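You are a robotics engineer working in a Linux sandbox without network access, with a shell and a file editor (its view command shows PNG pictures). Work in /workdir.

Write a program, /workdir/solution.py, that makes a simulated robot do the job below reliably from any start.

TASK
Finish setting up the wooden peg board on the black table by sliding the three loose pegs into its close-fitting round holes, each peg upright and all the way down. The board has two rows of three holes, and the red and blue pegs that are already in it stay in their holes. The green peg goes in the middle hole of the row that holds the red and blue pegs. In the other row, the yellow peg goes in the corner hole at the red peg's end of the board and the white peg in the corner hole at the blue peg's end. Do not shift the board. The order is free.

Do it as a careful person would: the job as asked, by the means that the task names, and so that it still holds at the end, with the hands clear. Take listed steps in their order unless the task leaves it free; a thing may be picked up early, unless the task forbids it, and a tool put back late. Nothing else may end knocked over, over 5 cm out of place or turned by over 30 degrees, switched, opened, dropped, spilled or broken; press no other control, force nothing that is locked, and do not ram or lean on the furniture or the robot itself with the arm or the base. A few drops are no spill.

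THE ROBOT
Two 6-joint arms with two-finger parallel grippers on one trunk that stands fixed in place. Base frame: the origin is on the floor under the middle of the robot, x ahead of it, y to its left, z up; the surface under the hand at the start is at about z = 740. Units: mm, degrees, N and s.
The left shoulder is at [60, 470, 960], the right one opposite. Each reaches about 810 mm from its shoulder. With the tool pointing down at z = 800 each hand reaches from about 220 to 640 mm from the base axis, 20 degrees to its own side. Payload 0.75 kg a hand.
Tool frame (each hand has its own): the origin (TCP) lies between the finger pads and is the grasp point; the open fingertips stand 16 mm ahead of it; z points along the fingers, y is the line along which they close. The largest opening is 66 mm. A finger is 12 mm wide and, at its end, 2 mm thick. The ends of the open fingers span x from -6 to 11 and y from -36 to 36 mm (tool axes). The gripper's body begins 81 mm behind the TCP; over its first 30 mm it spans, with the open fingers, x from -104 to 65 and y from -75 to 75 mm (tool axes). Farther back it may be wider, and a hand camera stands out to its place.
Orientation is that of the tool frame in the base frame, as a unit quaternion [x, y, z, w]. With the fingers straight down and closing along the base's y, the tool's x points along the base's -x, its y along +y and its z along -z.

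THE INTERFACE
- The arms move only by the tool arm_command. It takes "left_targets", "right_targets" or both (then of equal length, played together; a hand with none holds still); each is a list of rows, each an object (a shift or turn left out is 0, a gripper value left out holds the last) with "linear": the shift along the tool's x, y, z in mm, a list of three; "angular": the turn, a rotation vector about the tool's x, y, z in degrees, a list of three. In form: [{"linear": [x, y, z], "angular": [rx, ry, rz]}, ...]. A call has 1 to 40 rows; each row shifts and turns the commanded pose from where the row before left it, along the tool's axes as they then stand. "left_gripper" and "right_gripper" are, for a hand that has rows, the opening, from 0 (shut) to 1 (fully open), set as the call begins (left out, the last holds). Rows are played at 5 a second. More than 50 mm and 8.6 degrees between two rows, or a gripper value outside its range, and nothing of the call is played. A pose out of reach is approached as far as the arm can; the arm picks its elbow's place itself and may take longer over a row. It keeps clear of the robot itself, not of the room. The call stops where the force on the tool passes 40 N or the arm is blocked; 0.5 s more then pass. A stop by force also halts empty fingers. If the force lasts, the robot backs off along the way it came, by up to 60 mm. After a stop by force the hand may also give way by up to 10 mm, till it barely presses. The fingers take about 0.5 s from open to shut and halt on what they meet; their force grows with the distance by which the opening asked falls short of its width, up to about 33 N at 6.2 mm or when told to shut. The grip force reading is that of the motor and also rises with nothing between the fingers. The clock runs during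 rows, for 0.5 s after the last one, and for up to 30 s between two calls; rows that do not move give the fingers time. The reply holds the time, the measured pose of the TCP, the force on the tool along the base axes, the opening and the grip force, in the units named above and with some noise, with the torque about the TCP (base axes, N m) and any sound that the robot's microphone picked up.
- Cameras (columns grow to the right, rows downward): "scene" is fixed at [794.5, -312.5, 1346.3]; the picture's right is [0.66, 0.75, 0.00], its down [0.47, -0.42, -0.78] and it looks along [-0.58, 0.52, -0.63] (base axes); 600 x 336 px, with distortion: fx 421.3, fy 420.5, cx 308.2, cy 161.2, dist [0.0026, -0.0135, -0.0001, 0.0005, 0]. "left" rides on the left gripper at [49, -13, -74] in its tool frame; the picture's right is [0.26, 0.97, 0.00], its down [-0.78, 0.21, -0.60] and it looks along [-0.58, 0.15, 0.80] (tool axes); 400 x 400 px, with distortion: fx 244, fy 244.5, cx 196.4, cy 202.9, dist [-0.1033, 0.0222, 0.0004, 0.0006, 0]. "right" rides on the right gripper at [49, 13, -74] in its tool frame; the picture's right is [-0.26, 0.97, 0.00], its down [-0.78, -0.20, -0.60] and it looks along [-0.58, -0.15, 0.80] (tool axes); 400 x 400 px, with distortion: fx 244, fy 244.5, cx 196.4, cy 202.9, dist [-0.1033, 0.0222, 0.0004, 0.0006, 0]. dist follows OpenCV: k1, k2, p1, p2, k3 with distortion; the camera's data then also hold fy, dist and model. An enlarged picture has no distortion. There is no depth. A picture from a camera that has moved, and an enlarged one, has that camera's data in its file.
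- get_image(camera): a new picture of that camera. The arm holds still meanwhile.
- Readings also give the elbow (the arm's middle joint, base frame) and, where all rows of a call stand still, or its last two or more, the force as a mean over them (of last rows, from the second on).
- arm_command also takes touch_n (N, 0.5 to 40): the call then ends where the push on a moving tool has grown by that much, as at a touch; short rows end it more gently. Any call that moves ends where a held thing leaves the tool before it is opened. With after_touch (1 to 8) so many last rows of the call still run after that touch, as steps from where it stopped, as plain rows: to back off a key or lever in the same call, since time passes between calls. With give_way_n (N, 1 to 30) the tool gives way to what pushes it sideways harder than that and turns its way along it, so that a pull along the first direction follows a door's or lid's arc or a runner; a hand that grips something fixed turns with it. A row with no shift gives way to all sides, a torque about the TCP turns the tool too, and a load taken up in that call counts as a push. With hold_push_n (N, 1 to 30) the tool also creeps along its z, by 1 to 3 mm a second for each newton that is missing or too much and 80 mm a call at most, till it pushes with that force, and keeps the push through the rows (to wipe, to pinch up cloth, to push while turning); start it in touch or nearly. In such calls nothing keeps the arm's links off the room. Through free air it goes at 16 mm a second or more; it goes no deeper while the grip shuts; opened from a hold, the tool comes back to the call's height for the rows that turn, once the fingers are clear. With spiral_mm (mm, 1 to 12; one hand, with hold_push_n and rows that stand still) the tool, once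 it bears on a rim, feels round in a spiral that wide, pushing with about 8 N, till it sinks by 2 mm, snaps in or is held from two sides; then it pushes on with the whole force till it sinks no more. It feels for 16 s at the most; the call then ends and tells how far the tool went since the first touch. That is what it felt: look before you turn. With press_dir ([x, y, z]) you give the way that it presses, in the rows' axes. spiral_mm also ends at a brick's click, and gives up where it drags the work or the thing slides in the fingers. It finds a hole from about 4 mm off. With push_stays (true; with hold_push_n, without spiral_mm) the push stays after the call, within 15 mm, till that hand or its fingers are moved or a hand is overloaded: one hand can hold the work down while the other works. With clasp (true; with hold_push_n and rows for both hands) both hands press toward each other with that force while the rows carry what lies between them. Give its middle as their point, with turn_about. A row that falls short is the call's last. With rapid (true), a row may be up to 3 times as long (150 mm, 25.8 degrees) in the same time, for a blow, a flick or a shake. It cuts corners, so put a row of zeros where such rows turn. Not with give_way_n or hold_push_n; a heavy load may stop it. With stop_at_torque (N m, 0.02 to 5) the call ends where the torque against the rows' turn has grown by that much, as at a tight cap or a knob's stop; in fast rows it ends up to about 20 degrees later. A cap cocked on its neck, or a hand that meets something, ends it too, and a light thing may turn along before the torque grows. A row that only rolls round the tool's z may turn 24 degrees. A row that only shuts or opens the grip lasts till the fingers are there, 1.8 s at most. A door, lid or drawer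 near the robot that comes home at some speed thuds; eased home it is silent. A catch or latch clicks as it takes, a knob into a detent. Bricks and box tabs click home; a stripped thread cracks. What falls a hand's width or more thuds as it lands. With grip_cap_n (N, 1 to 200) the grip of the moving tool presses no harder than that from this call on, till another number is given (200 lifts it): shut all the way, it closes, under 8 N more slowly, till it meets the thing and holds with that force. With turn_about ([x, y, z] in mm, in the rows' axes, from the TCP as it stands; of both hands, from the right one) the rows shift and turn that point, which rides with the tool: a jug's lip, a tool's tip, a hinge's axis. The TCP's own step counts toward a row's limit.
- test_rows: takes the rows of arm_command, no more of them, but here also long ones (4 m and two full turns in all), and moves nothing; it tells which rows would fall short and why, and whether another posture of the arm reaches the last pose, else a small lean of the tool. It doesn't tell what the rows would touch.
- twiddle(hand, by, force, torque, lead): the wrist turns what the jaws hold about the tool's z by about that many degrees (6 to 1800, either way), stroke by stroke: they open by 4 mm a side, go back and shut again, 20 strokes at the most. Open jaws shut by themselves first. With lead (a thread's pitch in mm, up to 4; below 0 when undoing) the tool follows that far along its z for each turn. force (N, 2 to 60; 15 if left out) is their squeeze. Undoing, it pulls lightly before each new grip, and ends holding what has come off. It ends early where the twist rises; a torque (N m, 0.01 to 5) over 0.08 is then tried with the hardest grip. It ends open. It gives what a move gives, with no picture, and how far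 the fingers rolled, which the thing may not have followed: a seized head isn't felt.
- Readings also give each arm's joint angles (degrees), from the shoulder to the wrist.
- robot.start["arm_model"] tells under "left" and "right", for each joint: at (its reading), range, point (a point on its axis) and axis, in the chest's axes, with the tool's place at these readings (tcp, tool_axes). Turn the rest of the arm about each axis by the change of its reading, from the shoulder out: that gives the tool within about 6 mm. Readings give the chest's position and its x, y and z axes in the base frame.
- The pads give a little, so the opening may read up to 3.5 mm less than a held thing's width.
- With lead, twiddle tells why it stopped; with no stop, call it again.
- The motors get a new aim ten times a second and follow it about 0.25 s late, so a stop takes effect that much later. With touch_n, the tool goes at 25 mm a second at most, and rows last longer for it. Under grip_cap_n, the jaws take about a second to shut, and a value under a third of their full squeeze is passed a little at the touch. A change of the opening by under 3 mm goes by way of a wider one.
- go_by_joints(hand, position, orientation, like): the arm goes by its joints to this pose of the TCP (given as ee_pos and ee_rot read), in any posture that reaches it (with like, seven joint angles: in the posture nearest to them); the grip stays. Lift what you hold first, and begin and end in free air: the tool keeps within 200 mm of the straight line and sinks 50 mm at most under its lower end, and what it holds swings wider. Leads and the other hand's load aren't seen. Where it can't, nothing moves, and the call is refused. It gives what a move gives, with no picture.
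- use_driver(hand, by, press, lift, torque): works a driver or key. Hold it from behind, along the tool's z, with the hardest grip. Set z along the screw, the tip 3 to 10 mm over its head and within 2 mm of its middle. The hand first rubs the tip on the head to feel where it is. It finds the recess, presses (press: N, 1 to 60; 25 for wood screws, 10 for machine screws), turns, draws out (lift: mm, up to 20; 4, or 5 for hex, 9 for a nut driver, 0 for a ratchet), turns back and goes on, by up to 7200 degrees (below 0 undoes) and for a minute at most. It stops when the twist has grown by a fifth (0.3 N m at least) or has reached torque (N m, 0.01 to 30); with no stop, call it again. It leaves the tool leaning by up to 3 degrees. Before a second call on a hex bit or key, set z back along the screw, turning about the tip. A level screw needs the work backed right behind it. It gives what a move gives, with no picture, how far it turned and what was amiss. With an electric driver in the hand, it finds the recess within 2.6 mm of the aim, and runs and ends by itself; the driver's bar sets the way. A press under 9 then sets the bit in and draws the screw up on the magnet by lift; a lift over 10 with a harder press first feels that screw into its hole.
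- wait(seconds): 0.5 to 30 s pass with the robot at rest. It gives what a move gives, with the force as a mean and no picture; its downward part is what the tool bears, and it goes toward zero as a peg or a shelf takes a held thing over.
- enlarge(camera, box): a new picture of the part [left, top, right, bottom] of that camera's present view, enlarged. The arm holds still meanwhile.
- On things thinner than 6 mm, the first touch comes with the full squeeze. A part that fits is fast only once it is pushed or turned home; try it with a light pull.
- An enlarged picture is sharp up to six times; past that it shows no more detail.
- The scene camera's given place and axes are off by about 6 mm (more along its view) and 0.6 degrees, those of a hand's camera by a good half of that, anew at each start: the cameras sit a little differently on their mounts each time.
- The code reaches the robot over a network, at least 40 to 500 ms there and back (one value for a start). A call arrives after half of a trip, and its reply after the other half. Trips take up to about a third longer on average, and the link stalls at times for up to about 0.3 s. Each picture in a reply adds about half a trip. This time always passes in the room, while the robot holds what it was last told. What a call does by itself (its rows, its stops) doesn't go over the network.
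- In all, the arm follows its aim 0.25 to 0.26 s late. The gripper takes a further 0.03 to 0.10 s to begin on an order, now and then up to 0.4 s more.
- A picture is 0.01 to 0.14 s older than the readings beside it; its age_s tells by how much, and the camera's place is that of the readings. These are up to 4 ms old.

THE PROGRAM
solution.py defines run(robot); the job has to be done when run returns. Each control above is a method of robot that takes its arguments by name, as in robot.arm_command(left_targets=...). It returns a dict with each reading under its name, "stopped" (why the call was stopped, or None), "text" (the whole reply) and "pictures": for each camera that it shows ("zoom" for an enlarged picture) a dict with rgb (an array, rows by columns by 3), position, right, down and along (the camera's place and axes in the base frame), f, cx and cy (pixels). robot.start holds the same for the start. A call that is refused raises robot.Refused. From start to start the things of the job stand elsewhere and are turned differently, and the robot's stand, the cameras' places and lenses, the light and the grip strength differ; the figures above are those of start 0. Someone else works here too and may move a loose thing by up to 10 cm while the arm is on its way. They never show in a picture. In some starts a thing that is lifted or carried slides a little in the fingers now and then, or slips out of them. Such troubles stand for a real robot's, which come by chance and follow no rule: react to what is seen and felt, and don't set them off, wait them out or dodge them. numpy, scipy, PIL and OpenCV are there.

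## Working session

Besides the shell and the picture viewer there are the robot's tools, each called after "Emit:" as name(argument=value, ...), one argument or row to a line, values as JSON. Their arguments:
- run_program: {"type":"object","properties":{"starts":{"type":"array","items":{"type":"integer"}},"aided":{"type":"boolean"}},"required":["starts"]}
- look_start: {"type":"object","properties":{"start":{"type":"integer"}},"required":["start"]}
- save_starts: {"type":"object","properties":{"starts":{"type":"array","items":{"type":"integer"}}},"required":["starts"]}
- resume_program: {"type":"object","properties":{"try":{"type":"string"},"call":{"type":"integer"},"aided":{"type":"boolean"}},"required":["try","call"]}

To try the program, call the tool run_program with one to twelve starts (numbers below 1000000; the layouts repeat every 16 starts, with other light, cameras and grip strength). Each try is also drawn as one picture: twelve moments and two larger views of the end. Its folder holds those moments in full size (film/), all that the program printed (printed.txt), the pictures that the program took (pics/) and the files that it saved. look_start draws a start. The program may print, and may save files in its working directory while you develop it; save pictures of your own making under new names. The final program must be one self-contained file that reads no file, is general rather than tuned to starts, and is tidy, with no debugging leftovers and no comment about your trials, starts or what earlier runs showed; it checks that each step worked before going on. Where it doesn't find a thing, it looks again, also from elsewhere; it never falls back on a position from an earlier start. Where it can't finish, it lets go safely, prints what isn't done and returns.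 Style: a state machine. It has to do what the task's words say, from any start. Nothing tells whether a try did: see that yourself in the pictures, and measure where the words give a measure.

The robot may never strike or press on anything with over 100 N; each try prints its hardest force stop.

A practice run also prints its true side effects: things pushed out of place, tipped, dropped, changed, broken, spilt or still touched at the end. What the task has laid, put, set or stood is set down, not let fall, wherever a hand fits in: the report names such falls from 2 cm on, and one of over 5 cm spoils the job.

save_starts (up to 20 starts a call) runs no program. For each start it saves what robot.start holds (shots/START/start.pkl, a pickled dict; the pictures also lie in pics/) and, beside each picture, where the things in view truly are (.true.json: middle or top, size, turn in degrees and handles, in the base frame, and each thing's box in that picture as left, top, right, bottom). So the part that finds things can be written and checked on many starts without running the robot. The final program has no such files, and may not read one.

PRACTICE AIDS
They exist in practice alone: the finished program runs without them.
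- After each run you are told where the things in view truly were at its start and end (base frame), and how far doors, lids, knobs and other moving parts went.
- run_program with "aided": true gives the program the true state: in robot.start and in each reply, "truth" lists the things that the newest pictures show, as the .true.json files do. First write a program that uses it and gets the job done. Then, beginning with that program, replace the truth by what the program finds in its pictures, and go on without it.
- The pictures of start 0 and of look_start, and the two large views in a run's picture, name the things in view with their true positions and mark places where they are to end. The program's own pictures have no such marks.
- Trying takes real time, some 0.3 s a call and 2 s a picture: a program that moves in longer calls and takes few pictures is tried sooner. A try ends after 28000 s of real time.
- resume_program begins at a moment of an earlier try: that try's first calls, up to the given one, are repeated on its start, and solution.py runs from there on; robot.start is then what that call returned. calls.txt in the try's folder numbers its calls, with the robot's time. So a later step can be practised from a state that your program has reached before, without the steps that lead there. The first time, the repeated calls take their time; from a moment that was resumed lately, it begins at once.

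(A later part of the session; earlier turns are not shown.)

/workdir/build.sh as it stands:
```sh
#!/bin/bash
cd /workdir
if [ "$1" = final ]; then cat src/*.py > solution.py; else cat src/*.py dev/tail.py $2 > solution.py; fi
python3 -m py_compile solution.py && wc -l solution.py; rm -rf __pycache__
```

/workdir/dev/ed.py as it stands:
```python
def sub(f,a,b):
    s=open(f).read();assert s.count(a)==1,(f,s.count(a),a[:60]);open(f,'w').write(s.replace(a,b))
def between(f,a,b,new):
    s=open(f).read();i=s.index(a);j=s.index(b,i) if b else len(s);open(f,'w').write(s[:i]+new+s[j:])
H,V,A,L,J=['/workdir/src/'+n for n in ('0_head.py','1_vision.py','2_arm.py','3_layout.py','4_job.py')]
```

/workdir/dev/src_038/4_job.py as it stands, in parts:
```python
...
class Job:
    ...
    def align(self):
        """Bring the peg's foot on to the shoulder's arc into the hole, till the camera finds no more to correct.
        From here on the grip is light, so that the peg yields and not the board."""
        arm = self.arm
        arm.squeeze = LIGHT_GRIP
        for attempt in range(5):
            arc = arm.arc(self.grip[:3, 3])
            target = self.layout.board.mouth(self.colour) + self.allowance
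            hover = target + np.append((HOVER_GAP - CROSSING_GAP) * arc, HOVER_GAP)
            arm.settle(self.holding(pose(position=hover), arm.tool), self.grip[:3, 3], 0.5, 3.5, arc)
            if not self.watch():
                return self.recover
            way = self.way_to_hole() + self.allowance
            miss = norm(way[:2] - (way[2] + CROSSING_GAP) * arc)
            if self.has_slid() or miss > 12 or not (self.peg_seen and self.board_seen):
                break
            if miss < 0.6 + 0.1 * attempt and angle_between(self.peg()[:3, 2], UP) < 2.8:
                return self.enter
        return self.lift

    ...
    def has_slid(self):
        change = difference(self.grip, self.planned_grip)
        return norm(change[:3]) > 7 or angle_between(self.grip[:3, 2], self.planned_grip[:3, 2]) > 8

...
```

Emit:
run_program(
  starts=[812479,20,27],
)

```text
start 812479: the program ran to its end; ended at 450 s after 214 calls; force stops 0; side effects: none; picture: runs/039_start812479/film.png
truly, at the start (base frame, mm): wooden peg middle [394.0, -145.0, 770.0], turned 55.0 degrees; back middle hole top [304.0, 5.0, 746.0], turned -90.0 degrees; wooden peg middle [300.0, 135.0, 770.0], turned -90.0 degrees; front left hole top [256.0, 53.0, 746.0], turned -90.0 degrees; wooden peg middle [245.0, -136.0, 770.0], turned 62.0 degrees; front right hole top [256.0, -43.0, 746.0], turned -90.0 degrees; wooden peg middle [304.0, -43.0, 776.0], turned -90.0 degrees; wooden peg middle [304.0, 53.0, 776.0], turned -90.0 degrees; peg board middle [280.0, 5.0, 753.0], turned -90.0 degrees; tumbler middle [545.0, 30.0, 786.0], turned -90.0 degrees; lid middle [680.0, 30.0, 900.0], turned -60.0 degrees; travel mug middle [680.0, 30.0, 816.0], turned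 -60.0 degrees
truly, at the end (base frame, mm): wooden peg middle [303.0, 4.0, 776.0], turned 78.0 degrees; back middle hole top [303.0, 5.0, 746.0], turned -91.0 degrees; wooden peg middle [256.0, 53.0, 776.0], turned -78.0 degrees; front left hole top [255.0, 53.0, 746.0], turned -91.0 degrees; wooden peg middle [255.0, -43.0, 776.0], turned 133.0 degrees; front right hole top [254.0, -43.0, 746.0], turned -91.0 degrees; foam ball middle [576.0, -501.0, 772.0], turned -87.0 degrees; spare ball middle [640.0, 393.0, 775.0], turned -90.0 degrees; second target rod middle [652.0, -496.0, 774.0], turned to 0.0 degrees (shut 0.0, open 8.0); foam ball middle [608.0, -692.0, 773.0], turned -75.0 degrees; ball tray middle [700.0, 430.0, 757.0], turned -88.0 degrees
truly, parts that move: second target rod turns from 0 (shut) to 8 (open) degrees: 0 at the start, 0 to 0 on the way, 0 at the end
SiASiAGLcaeIR iAGLcaLcaLcaLcaLcaLcaLcDR iAGLcaeIR iiAAGLcaeIR iF | calls 214 pics 72 t 450 real 384

start 20: the program ran to its end; ended at 389 s after 193 calls; force stops 0; side effects: none; picture: runs/039_start20/film.png
truly, at the start (base frame, mm): wooden peg middle [490.0, -180.0, 770.0], turned -149.0 degrees; back middle hole top [404.0, -84.0, 746.0], turned -90.0 degrees; wooden peg middle [400.0, 46.0, 770.0], turned -90.0 degrees; front left hole top [356.0, -36.0, 746.0], turned -90.0 degrees; wooden peg middle [378.0, -347.0, 770.0], turned -169.0 degrees; front right hole top [356.0, -132.0, 746.0], turned -90.0 degrees; wooden peg middle [404.0, -36.0, 776.0], turned -90.0 degrees; peg board middle [380.0, -84.0, 753.0], turned -90.0 degrees; wooden peg middle [404.0, -132.0, 776.0], turned -90.0 degrees; tumbler middle [645.0, 30.0, 786.0], turned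 -90.0 degrees; lid middle [780.0, 30.0, 900.0], turned -60.0 degrees
truly, at the end (base frame, mm): wooden peg middle [404.0, -83.0, 776.0], turned -132.0 degrees; back middle hole top [403.0, -84.0, 746.0], turned -90.0 degrees; wooden peg middle [355.0, -35.0, 776.0], turned -94.0 degrees; front left hole top [355.0, -36.0, 746.0], turned -90.0 degrees; wooden peg middle [355.0, -132.0, 776.0], turned -140.0 degrees; front right hole top [356.0, -132.0, 746.0], turned -90.0 degrees; wooden peg middle [404.0, -132.0, 776.0], turned -90.0 degrees; foam ball middle [676.0, -501.0, 772.0], turned -87.0 degrees; peg board middle [379.0, -84.0, 753.0], turned -90.0 degrees
truly, parts that move: second target rod turns from 0 (shut) to 8 (open) degrees: 0 at the start, 0 to 0 on the way, 0 at the end
SiASiAGLcaeIR iAGLcaLcaLcaLcaLcaLcaLcDR iAGLcaeIR iAAGLcaeLcaeIR iF | calls 193 pics 68 t 389 real 336

start 27: the program ran to its end; ended at 414 s after 199 calls; force stops 0; side effects: none; picture: runs/039_start27/film.png
truly, at the start (base frame, mm): wooden peg middle [543.0, -182.0, 770.0], turned 10.0 degrees; back middle hole top [450.0, 0.0, 746.0], turned -90.0 degrees; wooden peg middle [446.0, 130.0, 770.0], turned -90.0 degrees; front left hole top [402.0, 48.0, 746.0], turned -90.0 degrees; wooden peg middle [421.0, -143.0, 770.0], turned 154.0 degrees; front right hole top [402.0, -48.0, 746.0], turned -90.0 degrees; wooden peg middle [450.0, -48.0, 776.0], turned -90.0 degrees; wooden peg middle [450.0, 48.0, 776.0], turned -90.0 degrees; peg board middle [426.0, 0.0, 753.0], turned -90.0 degrees; tumbler middle [595.0, 80.0, 786.0], turned -90.0 degrees; foam ball middle [626.0, -451.0, 772.0], turned -87.0 degrees
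truly, at the end (base frame, mm): wooden peg middle [450.0, 0.0, 776.0], turned 38.0 degrees; back middle hole top [450.0, 0.0, 746.0], turned -90.0 degrees; wooden peg middle [402.0, 48.0, 776.0], turned -98.0 degrees; front left hole top [402.0, 48.0, 746.0], turned -90.0 degrees; wooden peg middle [402.0, -48.0, 776.0], turned 165.0 degrees; front right hole top [402.0, -48.0, 746.0], turned -90.0 degrees; foam ball middle [626.0, -451.0, 772.0], turned -87.0 degrees; second target rod middle [702.0, -446.0, 774.0], turned to 0.0 degrees (shut 0.0, open 8.0); foam ball middle [658.0, -642.0, 773.0], turned -75.0 degrees
truly, parts that move: second target rod turns from 0 (shut) to 8 (open) degrees: 0 at the start, 0 to 0 on the way, 0 at the end; first target rod turns from 0 (shut) to 8 (open) degrees: -0 at the start, -0 to -0 on the way, -0 at the end
SiAAGLcaeIR iAGLcaLcaLcaLcaLcaLcaLcDR iAGLcaeLcaeIR iiAAGLcaeIR iF | calls 199 pics 70 t 414 real 355
```

```bash
cd /workdir && awk '/carry white/{f=1} f' runs/039_start27/trace.txt | grep -v "~" | cut -c1-170 | head -60
```

```text
[156] carry white right tcp [ 417.9 -139.1  836.3] w 17.8 grip [ 9.2  0.6 50.5] 10.2
[159]     fit_peg v195 white [ 389.1 -111.8  782.8] d[-0.  -0.   0.2] ax[0.1 0.1] ag 0.87
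[159]     fit_peg v195 white [ 389.1 -111.8  782.8] d[-0.  -0.   0.2] ax[0.1 0.1] ag 0.87
[159]     fit_board v195 [406.8 -60.4 765.9] n[-0. -0.] yaw 8.4 ag 0.00
[159]     fit_board v195 [422.9 -46.7 767.1] n[-0.  -0.7] yaw 3.5 ag 0.12
[159]     find_board v195 None
[159] align white right tcp [ 389.6 -111.4  833.8] w 17.8 grip [ 9.2  0.5 50.3] 10.0
[162]     fit_peg v204 white [ 391.6 -110.   773.1] d[ 0.  -0.   0.1] ax[-0.5  0. ] ag 0.85
[162]     fit_peg v204 white [ 391.6 -110.   773.1] d[ 0.  -0.   0.1] ax[-0.5  0. ] ag 0.85
[162]     fit_board v204 [406.  -60.7 765.5] n[-0.  0.] yaw 8.5 ag 0.01
[162]     fit_board v204 [423.6 -41.6 764.7] n[-1.4  0. ] yaw 0.6 ag 0.34
[162]     find_board v204 None
[162] lift white right tcp [ 391.9 -109.5  824.3] w 18.4 grip [ 9.2  0.5 50.2] 9.9
[165]     fit_peg v213 white [ 391.3 -109.7  784.6] d[-0. -0.  0.] ax[-0.8 -0.5] ag 0.88
[165]     fit_peg v213 white [ 391.3 -109.7  784.6] d[-0. -0.  0.] ax[-0.8 -0.5] ag 0.88
[165]     fit_board v213 [407.3 -60.4 766. ] n[0. 0.] yaw 8.4 ag 0.00
[165]     fit_board v213 [421.2 -41.5 768.9] n[-0.1 -0.5] yaw 7.6 ag 0.10
[165]     find_board v213 None
[165] decide white right tcp [ 391.2 -109.8  835.6] w 18.4 grip [ 9.2  0.5 50.2] 9.9
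[165] carry white right tcp [ 391.2 -109.8  835.6] w 18.4 grip [ 9.2  0.5 50.2] 9.9
[165] align white right tcp [ 391.2 -109.8  835.6] w 18.4 grip [ 9.2  0.5 50.2] 9.9
[174]     fit_peg v226 white [ 392.2 -109.5  775.4] d[ 0. -0.  0.] ax[-0.7 -0.1] ag 0.86
[174]     fit_peg v226 white [ 392.2 -109.5  775.4] d[ 0. -0.  0.] ax[-0.7 -0.1] ag 0.86
[174]     fit_board v226 [407.3 -60.4 766. ] n[0. 0.] yaw 8.4 ag 0.00
[174]     fit_board v226 [423.2 -42.4 765.2] n[-1.3 -0.1] yaw 0.4 ag 0.33
[174]     find_board v226 None
[174] lift white right tcp [ 392.7 -108.8  826.1] w 18.4 grip [ 9.2  0.5 50.2] 9.9
[177]     fit_peg v235 white [ 391.8 -110.5  781.4] d[-0.  0.  0.] ax[-0.7 -0.1] ag 0.87
[177]     fit_peg v235 white [ 391.8 -110.5  781.4] d[-0.  0.  0.] ax[-0.7 -0.1] ag 0.87
[177]     fit_board v235 [406.9 -60.4 765.9] n[-0. -0.] yaw 8.4 ag 0.00
[177]     fit_board v235 [421.  -46.3 775.8] n[-2.2 -0.6] yaw 0.7 ag 0.26
[177]     find_board v235 None
[177] decide white right tcp [ 392.  -110.   832.6] w 18.4 grip [ 9.2  0.5 50.1] 9.8
[177] carry white right tcp [ 392.  -110.   832.6] w 18.4 grip [ 9.2  0.5 50.1] 9.8
[177] align white right tcp [ 392.  -110.   832.6] w 18.4 grip [ 9.2  0.5 50.1] 9.8
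[180]     fit_peg v244 white [ 391.3 -110.4  771.7] d[ 0.1 -0.  -0. ] ax[-0.1 -0.1] ag 0.93
[180]     fit_peg v244 white [ 391.3 -110.4  771.7] d[ 0.1 -0.  -0. ] ax[-0.1 -0.1] ag 0.93
[180]     fit_board v244 [407.4 -60.3 766. ] n[0. 0.] yaw 8.4 ag 0.00
[180]     fit_board v244 [422.7 -50.9 766.7] n[ 0.7 -1. ] yaw 10.8 ag 0.08
[180]     find_board v244 None
[180] lift white right tcp [ 391.9 -110.   822.7] w 18.4 grip [ 9.2  0.5 50.2] 9.7
[183]     fit_peg v253 white [ 391.  -109.4  786.1] d[-0.  0. -0.] ax[-0.3 -0.5] ag 0.87
[183]     fit_peg v253 white [ 391.  -109.4  786.1] d[-0.  0. -0.] ax[-0.3 -0.5] ag 0.87
[183]     fit_board v253 [407.  -60.4 765.9] n[-0. -0.] yaw 8.4 ag 0.00
[183]     fit_board v253 [421.4 -45.5 770.7] n[ 0.  -0.8] yaw 7.7 ag 0.09
[183]     find_board v253 None
[183] decide white right tcp [ 391.5 -109.3  836.9] w 18.4 grip [ 9.2  0.5 50.2] 9.9
[183] carry white right tcp [ 391.5 -109.3  836.9] w 18.4 grip [ 9.2  0.5 50.2] 9.9
[183] align white right tcp [ 391.5 -109.3  836.9] w 18.4 grip [ 9.2  0.5 50.2] 9.9
[197]     fit_peg v270 white [ 391.4 -110.6  771.1] d[ 0.1 -0.  -0.1] ax[0.1 0.1] ag 0.90
[197]     fit_peg v270 white [ 391.4 -110.6  771.1] d[ 0.1 -0.  -0.1] ax[0.1 0.1] ag 0.90
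[197]     fit_board v270 [407.5 -60.3 766.1] n[0. 0.] yaw 8.4 ag 0.00
[197]     fit_board v270 [419.6 -49.7 770.3] n[ 1.9 -0.5] yaw 15.3 ag 0.05
[197]     find_board v270 None
[197] lift white right tcp [ 392.  -110.1  822.1] w 18.4 grip [ 9.2  0.4 50.3] 9.9
[200]     fit_peg v279 white [ 391.5 -110.   783.4] d[-0.  0. -0.] ax[-0.1 -0.4] ag 0.85
[200]     fit_peg v279 white [ 391.5 -110.   783.4] d[-0.  0. -0.] ax[-0.1 -0.4] ag 0.85
[200]     fit_board v279 [407.1 -60.4 766. ] n[-0. -0.] yaw 8.4 ag 0.00
[200]     fit_board v279 [421.7 -46.6 772.4] n[-2.  -0.3] yaw 0.6 ag 0.30
[200]     find_board v279 None
```

```bash
cd /workdir && python3 - <<'E'
exec(open('dev/ed.py').read())
sub(J,'''            if self.has_slid() or miss > 12 or not (self.peg_seen and self.board_seen):
                break
''','''            if not (self.peg_seen and self.board_seen):
                self.decisions += 2
                break
            if self.has_slid() or miss > 12:
                break
''')
E
./build.sh dev dev/x_drop.py
```

```text
1570 solution.py
```

Emit:
run_program(
  starts=[17,22,25,30],
)

```text
start 17: the program ran to its end; ended at 495 s after 214 calls; force stops 0; side effects: none; picture: runs/040_start17/film.png
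truly, at the start (base frame, mm): wooden peg middle [419.0, 27.0, 770.0], turned -164.0 degrees; back middle hole top [354.0, 114.0, 746.0], turned -90.0 degrees; wooden peg middle [350.0, 244.0, 770.0], turned -90.0 degrees; front left hole top [306.0, 162.0, 746.0], turned -90.0 degrees; wooden peg middle [288.0, -39.0, 770.0], turned -47.0 degrees; front right hole top [306.0, 66.0, 746.0], turned -90.0 degrees; wooden peg middle [354.0, 66.0, 776.0], turned -90.0 degrees; peg board middle [330.0, 114.0, 753.0], turned -90.0 degrees; wooden peg middle [354.0, 162.0, 776.0], turned -90.0 degrees; tumbler middle [595.0, 80.0, 786.0], turned -90.0 degrees
truly, at the end (base frame, mm): wooden peg middle [354.0, 114.0, 776.0], turned -49.0 degrees; back middle hole top [354.0, 114.0, 746.0], turned -90.0 degrees; wooden peg middle [306.0, 162.0, 776.0], turned -104.0 degrees; front left hole top [306.0, 162.0, 746.0], turned -90.0 degrees; wooden peg middle [306.0, 66.0, 776.0], turned 130.0 degrees; front right hole top [306.0, 66.0, 746.0], turned -90.0 degrees; wooden peg middle [354.0, 162.0, 776.0], turned -90.0 degrees; foam ball middle [626.0, -451.0, 772.0], turned -87.0 degrees; peg board middle [330.0, 114.0, 753.0], turned -90.0 degrees; second target rod middle [702.0, -446.0, 774.0], turned to 0.0 degrees (shut 0.0, open 8.0); foam ball middle [658.0, -642.0, 773.0], turned -75.0 degrees; wooden peg middle [354.0, 66.0, 776.0], turned -90.0 degrees
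truly, parts that move: second target rod turns from 0 (shut) to 8 (open) degrees: 0 at the start, 0 to 0 on the way, 0 at the end
A step was cut short: test drop
A step was cut short: test drop
SiAGL!!R iAGLTDR iAGLcaeIR iAGL!!R iiAGLTDR iAGLcaeIR iiAGLcaeIR iF | calls 214 pics 68 t 494 real 455

start 22: the program ran to its end; ended at 528 s after 220 calls; force stops 0; side effects: none; picture: runs/040_start22/film.png
truly, at the start (base frame, mm): wooden peg middle [338.0, -146.0, 770.0], turned -150.0 degrees; back middle hole top [304.0, 45.0, 746.0], turned -90.0 degrees; wooden peg middle [300.0, 175.0, 770.0], turned -90.0 degrees; front left hole top [256.0, 93.0, 746.0], turned -90.0 degrees; wooden peg middle [257.0, -199.0, 770.0], turned 9.0 degrees; front right hole top [256.0, -3.0, 746.0], turned -90.0 degrees; wooden peg middle [304.0, 93.0, 776.0], turned -90.0 degrees; wooden peg middle [304.0, -3.0, 776.0], turned -90.0 degrees; peg board middle [280.0, 45.0, 753.0], turned -90.0 degrees; tumbler middle [545.0, 80.0, 786.0], turned -90.0 degrees; lid middle [680.0, 80.0, 900.0], turned -60.0 degrees; travel mug middle [680.0, 80.0, 816.0], turned -60.0 degrees
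truly, at the end (base frame, mm): wooden peg middle [304.0, 45.0, 776.0], turned -41.0 degrees; back middle hole top [304.0, 45.0, 746.0], turned -90.0 degrees; wooden peg middle [256.0, 92.0, 776.0], turned -65.0 degrees; front left hole top [256.0, 93.0, 746.0], turned -90.0 degrees; wooden peg middle [257.0, -3.0, 776.0], turned -140.0 degrees; front right hole top [256.0, -3.0, 746.0], turned -90.0 degrees; foam ball middle [576.0, -451.0, 772.0], turned -87.0 degrees; second target rod middle [652.0, -446.0, 774.0], turned to 0.0 degrees (shut 0.0, open 8.0); foam ball middle [608.0, -642.0, 773.0], turned -75.0 degrees; wooden peg middle [304.0, 93.0, 776.0], turned -90.0 degrees; fifth target rod middle [667.0, -627.0, 774.0], turned to 0.0 degrees (shut 0.0, open 8.0)
truly, parts that move: second target rod turns from 0 (shut) to 8 (open) degrees: 0 at the start, 0 to 0 on the way, 0 at the end; fifth target rod turns from 0 (shut) to 8 (open) degrees: 0 at the start, 0 to 0 on the way, 0 at the end
A step was cut short: test drop
A step was cut short: test drop
SiAGL!!R iAAGLTDR iAGLcaeIR iAGL!!R iAAGLTDR iAGLcaeIR iiAGLcaeIR iF | calls 220 pics 71 t 528 real 475

start 25: the program ran to its end; ended at 469 s after 197 calls; force stops 0; side effects: none; picture: runs/040_start25/film.png
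truly, at the start (base frame, mm): wooden peg middle [459.0, -62.0, 770.0], turned -177.0 degrees; back middle hole top [354.0, 38.0, 746.0], turned -90.0 degrees; wooden peg middle [350.0, 168.0, 770.0], turned -90.0 degrees; front left hole top [306.0, 86.0, 746.0], turned -90.0 degrees; wooden peg middle [326.0, -206.0, 770.0], turned -60.0 degrees; front right hole top [306.0, -10.0, 746.0], turned -90.0 degrees; wooden peg middle [354.0, 86.0, 776.0], turned -90.0 degrees; wooden peg middle [354.0, -10.0, 776.0], turned -90.0 degrees; peg board middle [330.0, 38.0, 753.0], turned -90.0 degrees; tumbler middle [595.0, 80.0, 786.0], turned -90.0 degrees; lid middle [730.0, 80.0, 900.0], turned -60.0 degrees; travel mug middle [730.0, 80.0, 816.0], turned -60.0 degrees
truly, at the end (base frame, mm): wooden peg middle [354.0, 38.0, 776.0], turned 69.0 degrees; back middle hole top [354.0, 38.0, 746.0], turned -90.0 degrees; wooden peg middle [306.0, 86.0, 776.0], turned -103.0 degrees; front left hole top [306.0, 86.0, 746.0], turned -90.0 degrees; wooden peg middle [306.0, -10.0, 776.0], turned -5.0 degrees; front right hole top [306.0, -10.0, 746.0], turned -90.0 degrees; foam ball middle [626.0, -451.0, 772.0], turned -87.0 degrees; wooden peg middle [354.0, 86.0, 776.0], turned -90.0 degrees; second target rod middle [702.0, -446.0, 774.0], turned to 0.0 degrees (shut 0.0, open 8.0); foam ball middle [658.0, -642.0, 773.0], turned -75.0 degrees
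truly, parts that move: second target rod turns from 0 (shut) to 8 (open) degrees: 0 at the start, 0 to 0 on the way, 0 at the end
A step was cut short: test drop
A step was cut short: test drop
A step was cut short: stopped in row 7 (right hand): the held thing left the tool; the commanded pose is now the measured one
SiAGL!!R iAGLTDR iAGLcaeIR iAGL!!R iAGLTD!!R iAGLcaeIR iiAGLcaeIR iF | calls 197 pics 66 t 469 real 416

start 30: the program ran to its end; ended at 676 s after 256 calls; force stops 3, the hardest at 40 N; side effects: none; picture: runs/040_start30/film.png
truly, at the start (base frame, mm): wooden peg middle [511.0, -33.0, 770.0], turned 154.0 degrees; back middle hole top [385.0, 50.0, 746.0], turned -90.0 degrees; wooden peg middle [381.0, 180.0, 770.0], turned -90.0 degrees; front left hole top [337.0, 98.0, 746.0], turned -90.0 degrees; wooden peg middle [328.0, -84.0, 770.0], turned -139.0 degrees; front right hole top [337.0, 2.0, 746.0], turned -90.0 degrees; wooden peg middle [385.0, 2.0, 776.0], turned -90.0 degrees; wooden peg middle [385.0, 98.0, 776.0], turned -90.0 degrees; peg board middle [361.0, 50.0, 753.0], turned -90.0 degrees; tumbler middle [595.0, 130.0, 786.0], turned -90.0 degrees; lid middle [730.0, 130.0, 900.0], turned -60.0 degrees; travel mug middle [730.0, 130.0, 816.0], turned -60.0 degrees
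truly, at the end (base frame, mm): wooden peg middle [496.0, -54.0, 750.0], turned 88.0 degrees; back middle hole top [385.0, 50.0, 746.0], turned -90.0 degrees; wooden peg middle [337.0, 98.0, 776.0], turned -105.0 degrees; front left hole top [337.0, 98.0, 746.0], turned -90.0 degrees; wooden peg middle [326.0, -78.0, 750.0], turned -180.0 degrees; front right hole top [337.0, 2.0, 746.0], turned -90.0 degrees; foam ball middle [626.0, -401.0, 772.0], turned -87.0 degrees; wooden peg middle [385.0, 98.0, 776.0], turned -90.0 degrees; foam ball middle [658.0, -592.0, 773.0], turned -75.0 degrees; second target rod middle [702.0, -396.0, 774.0], turned to 0.0 degrees (shut 0.0, open 8.0)
truly, parts that move: second target rod turns from 0 (shut) to 8 (open) degrees: 0 at the start, 0 to 0 on the way, 0 at the end; first target rod turns from 0 (shut) to 8 (open) degrees: -0 at the start, -0 to -0 on the way, -0 at the end
A step was cut short: test drop
A step was cut short: the goal is out of reach
A step was cut short: the goal is out of reach
A step was cut short: the goal is out of reach
A step was cut short: the goal is out of reach
A step was cut short: the goal is out of reach
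A step was cut short: the goal is out of reach
A step was cut short: the goal is out of reach
A step was cut short: the goal is out of reach
A step was cut short: test drop
A step was cut short: stopped in row 7 (right hand): the force on the tool passed its limit at 40 N (the readings are from after the stop); the commanded pose is now the measured one
A step was cut short: stopped in row 7 (right hand): the force on the tool passed its limit at 40 N (the readings are from after the stop); the commanded pose is now the measured one
A step was cut short: stopped in row 7 (right hand): the force on the tool passed its limit at 40 N (the readings are from after the stop); the commanded pose is now the measured one
Not done: the green peg is not in its hole.
Not done: the white peg is not in its hole.
SiAGL!!R iA!!R iA!!R iA!!R iA!!R iA!!R iA!!R iA!!R iA!!R iAGL!!R iAGLTDR iA!!R iA!!R iA!!R iASiASiASiAiAGLcaeIR iF | calls 256 pics 90 t 676 real 602
```

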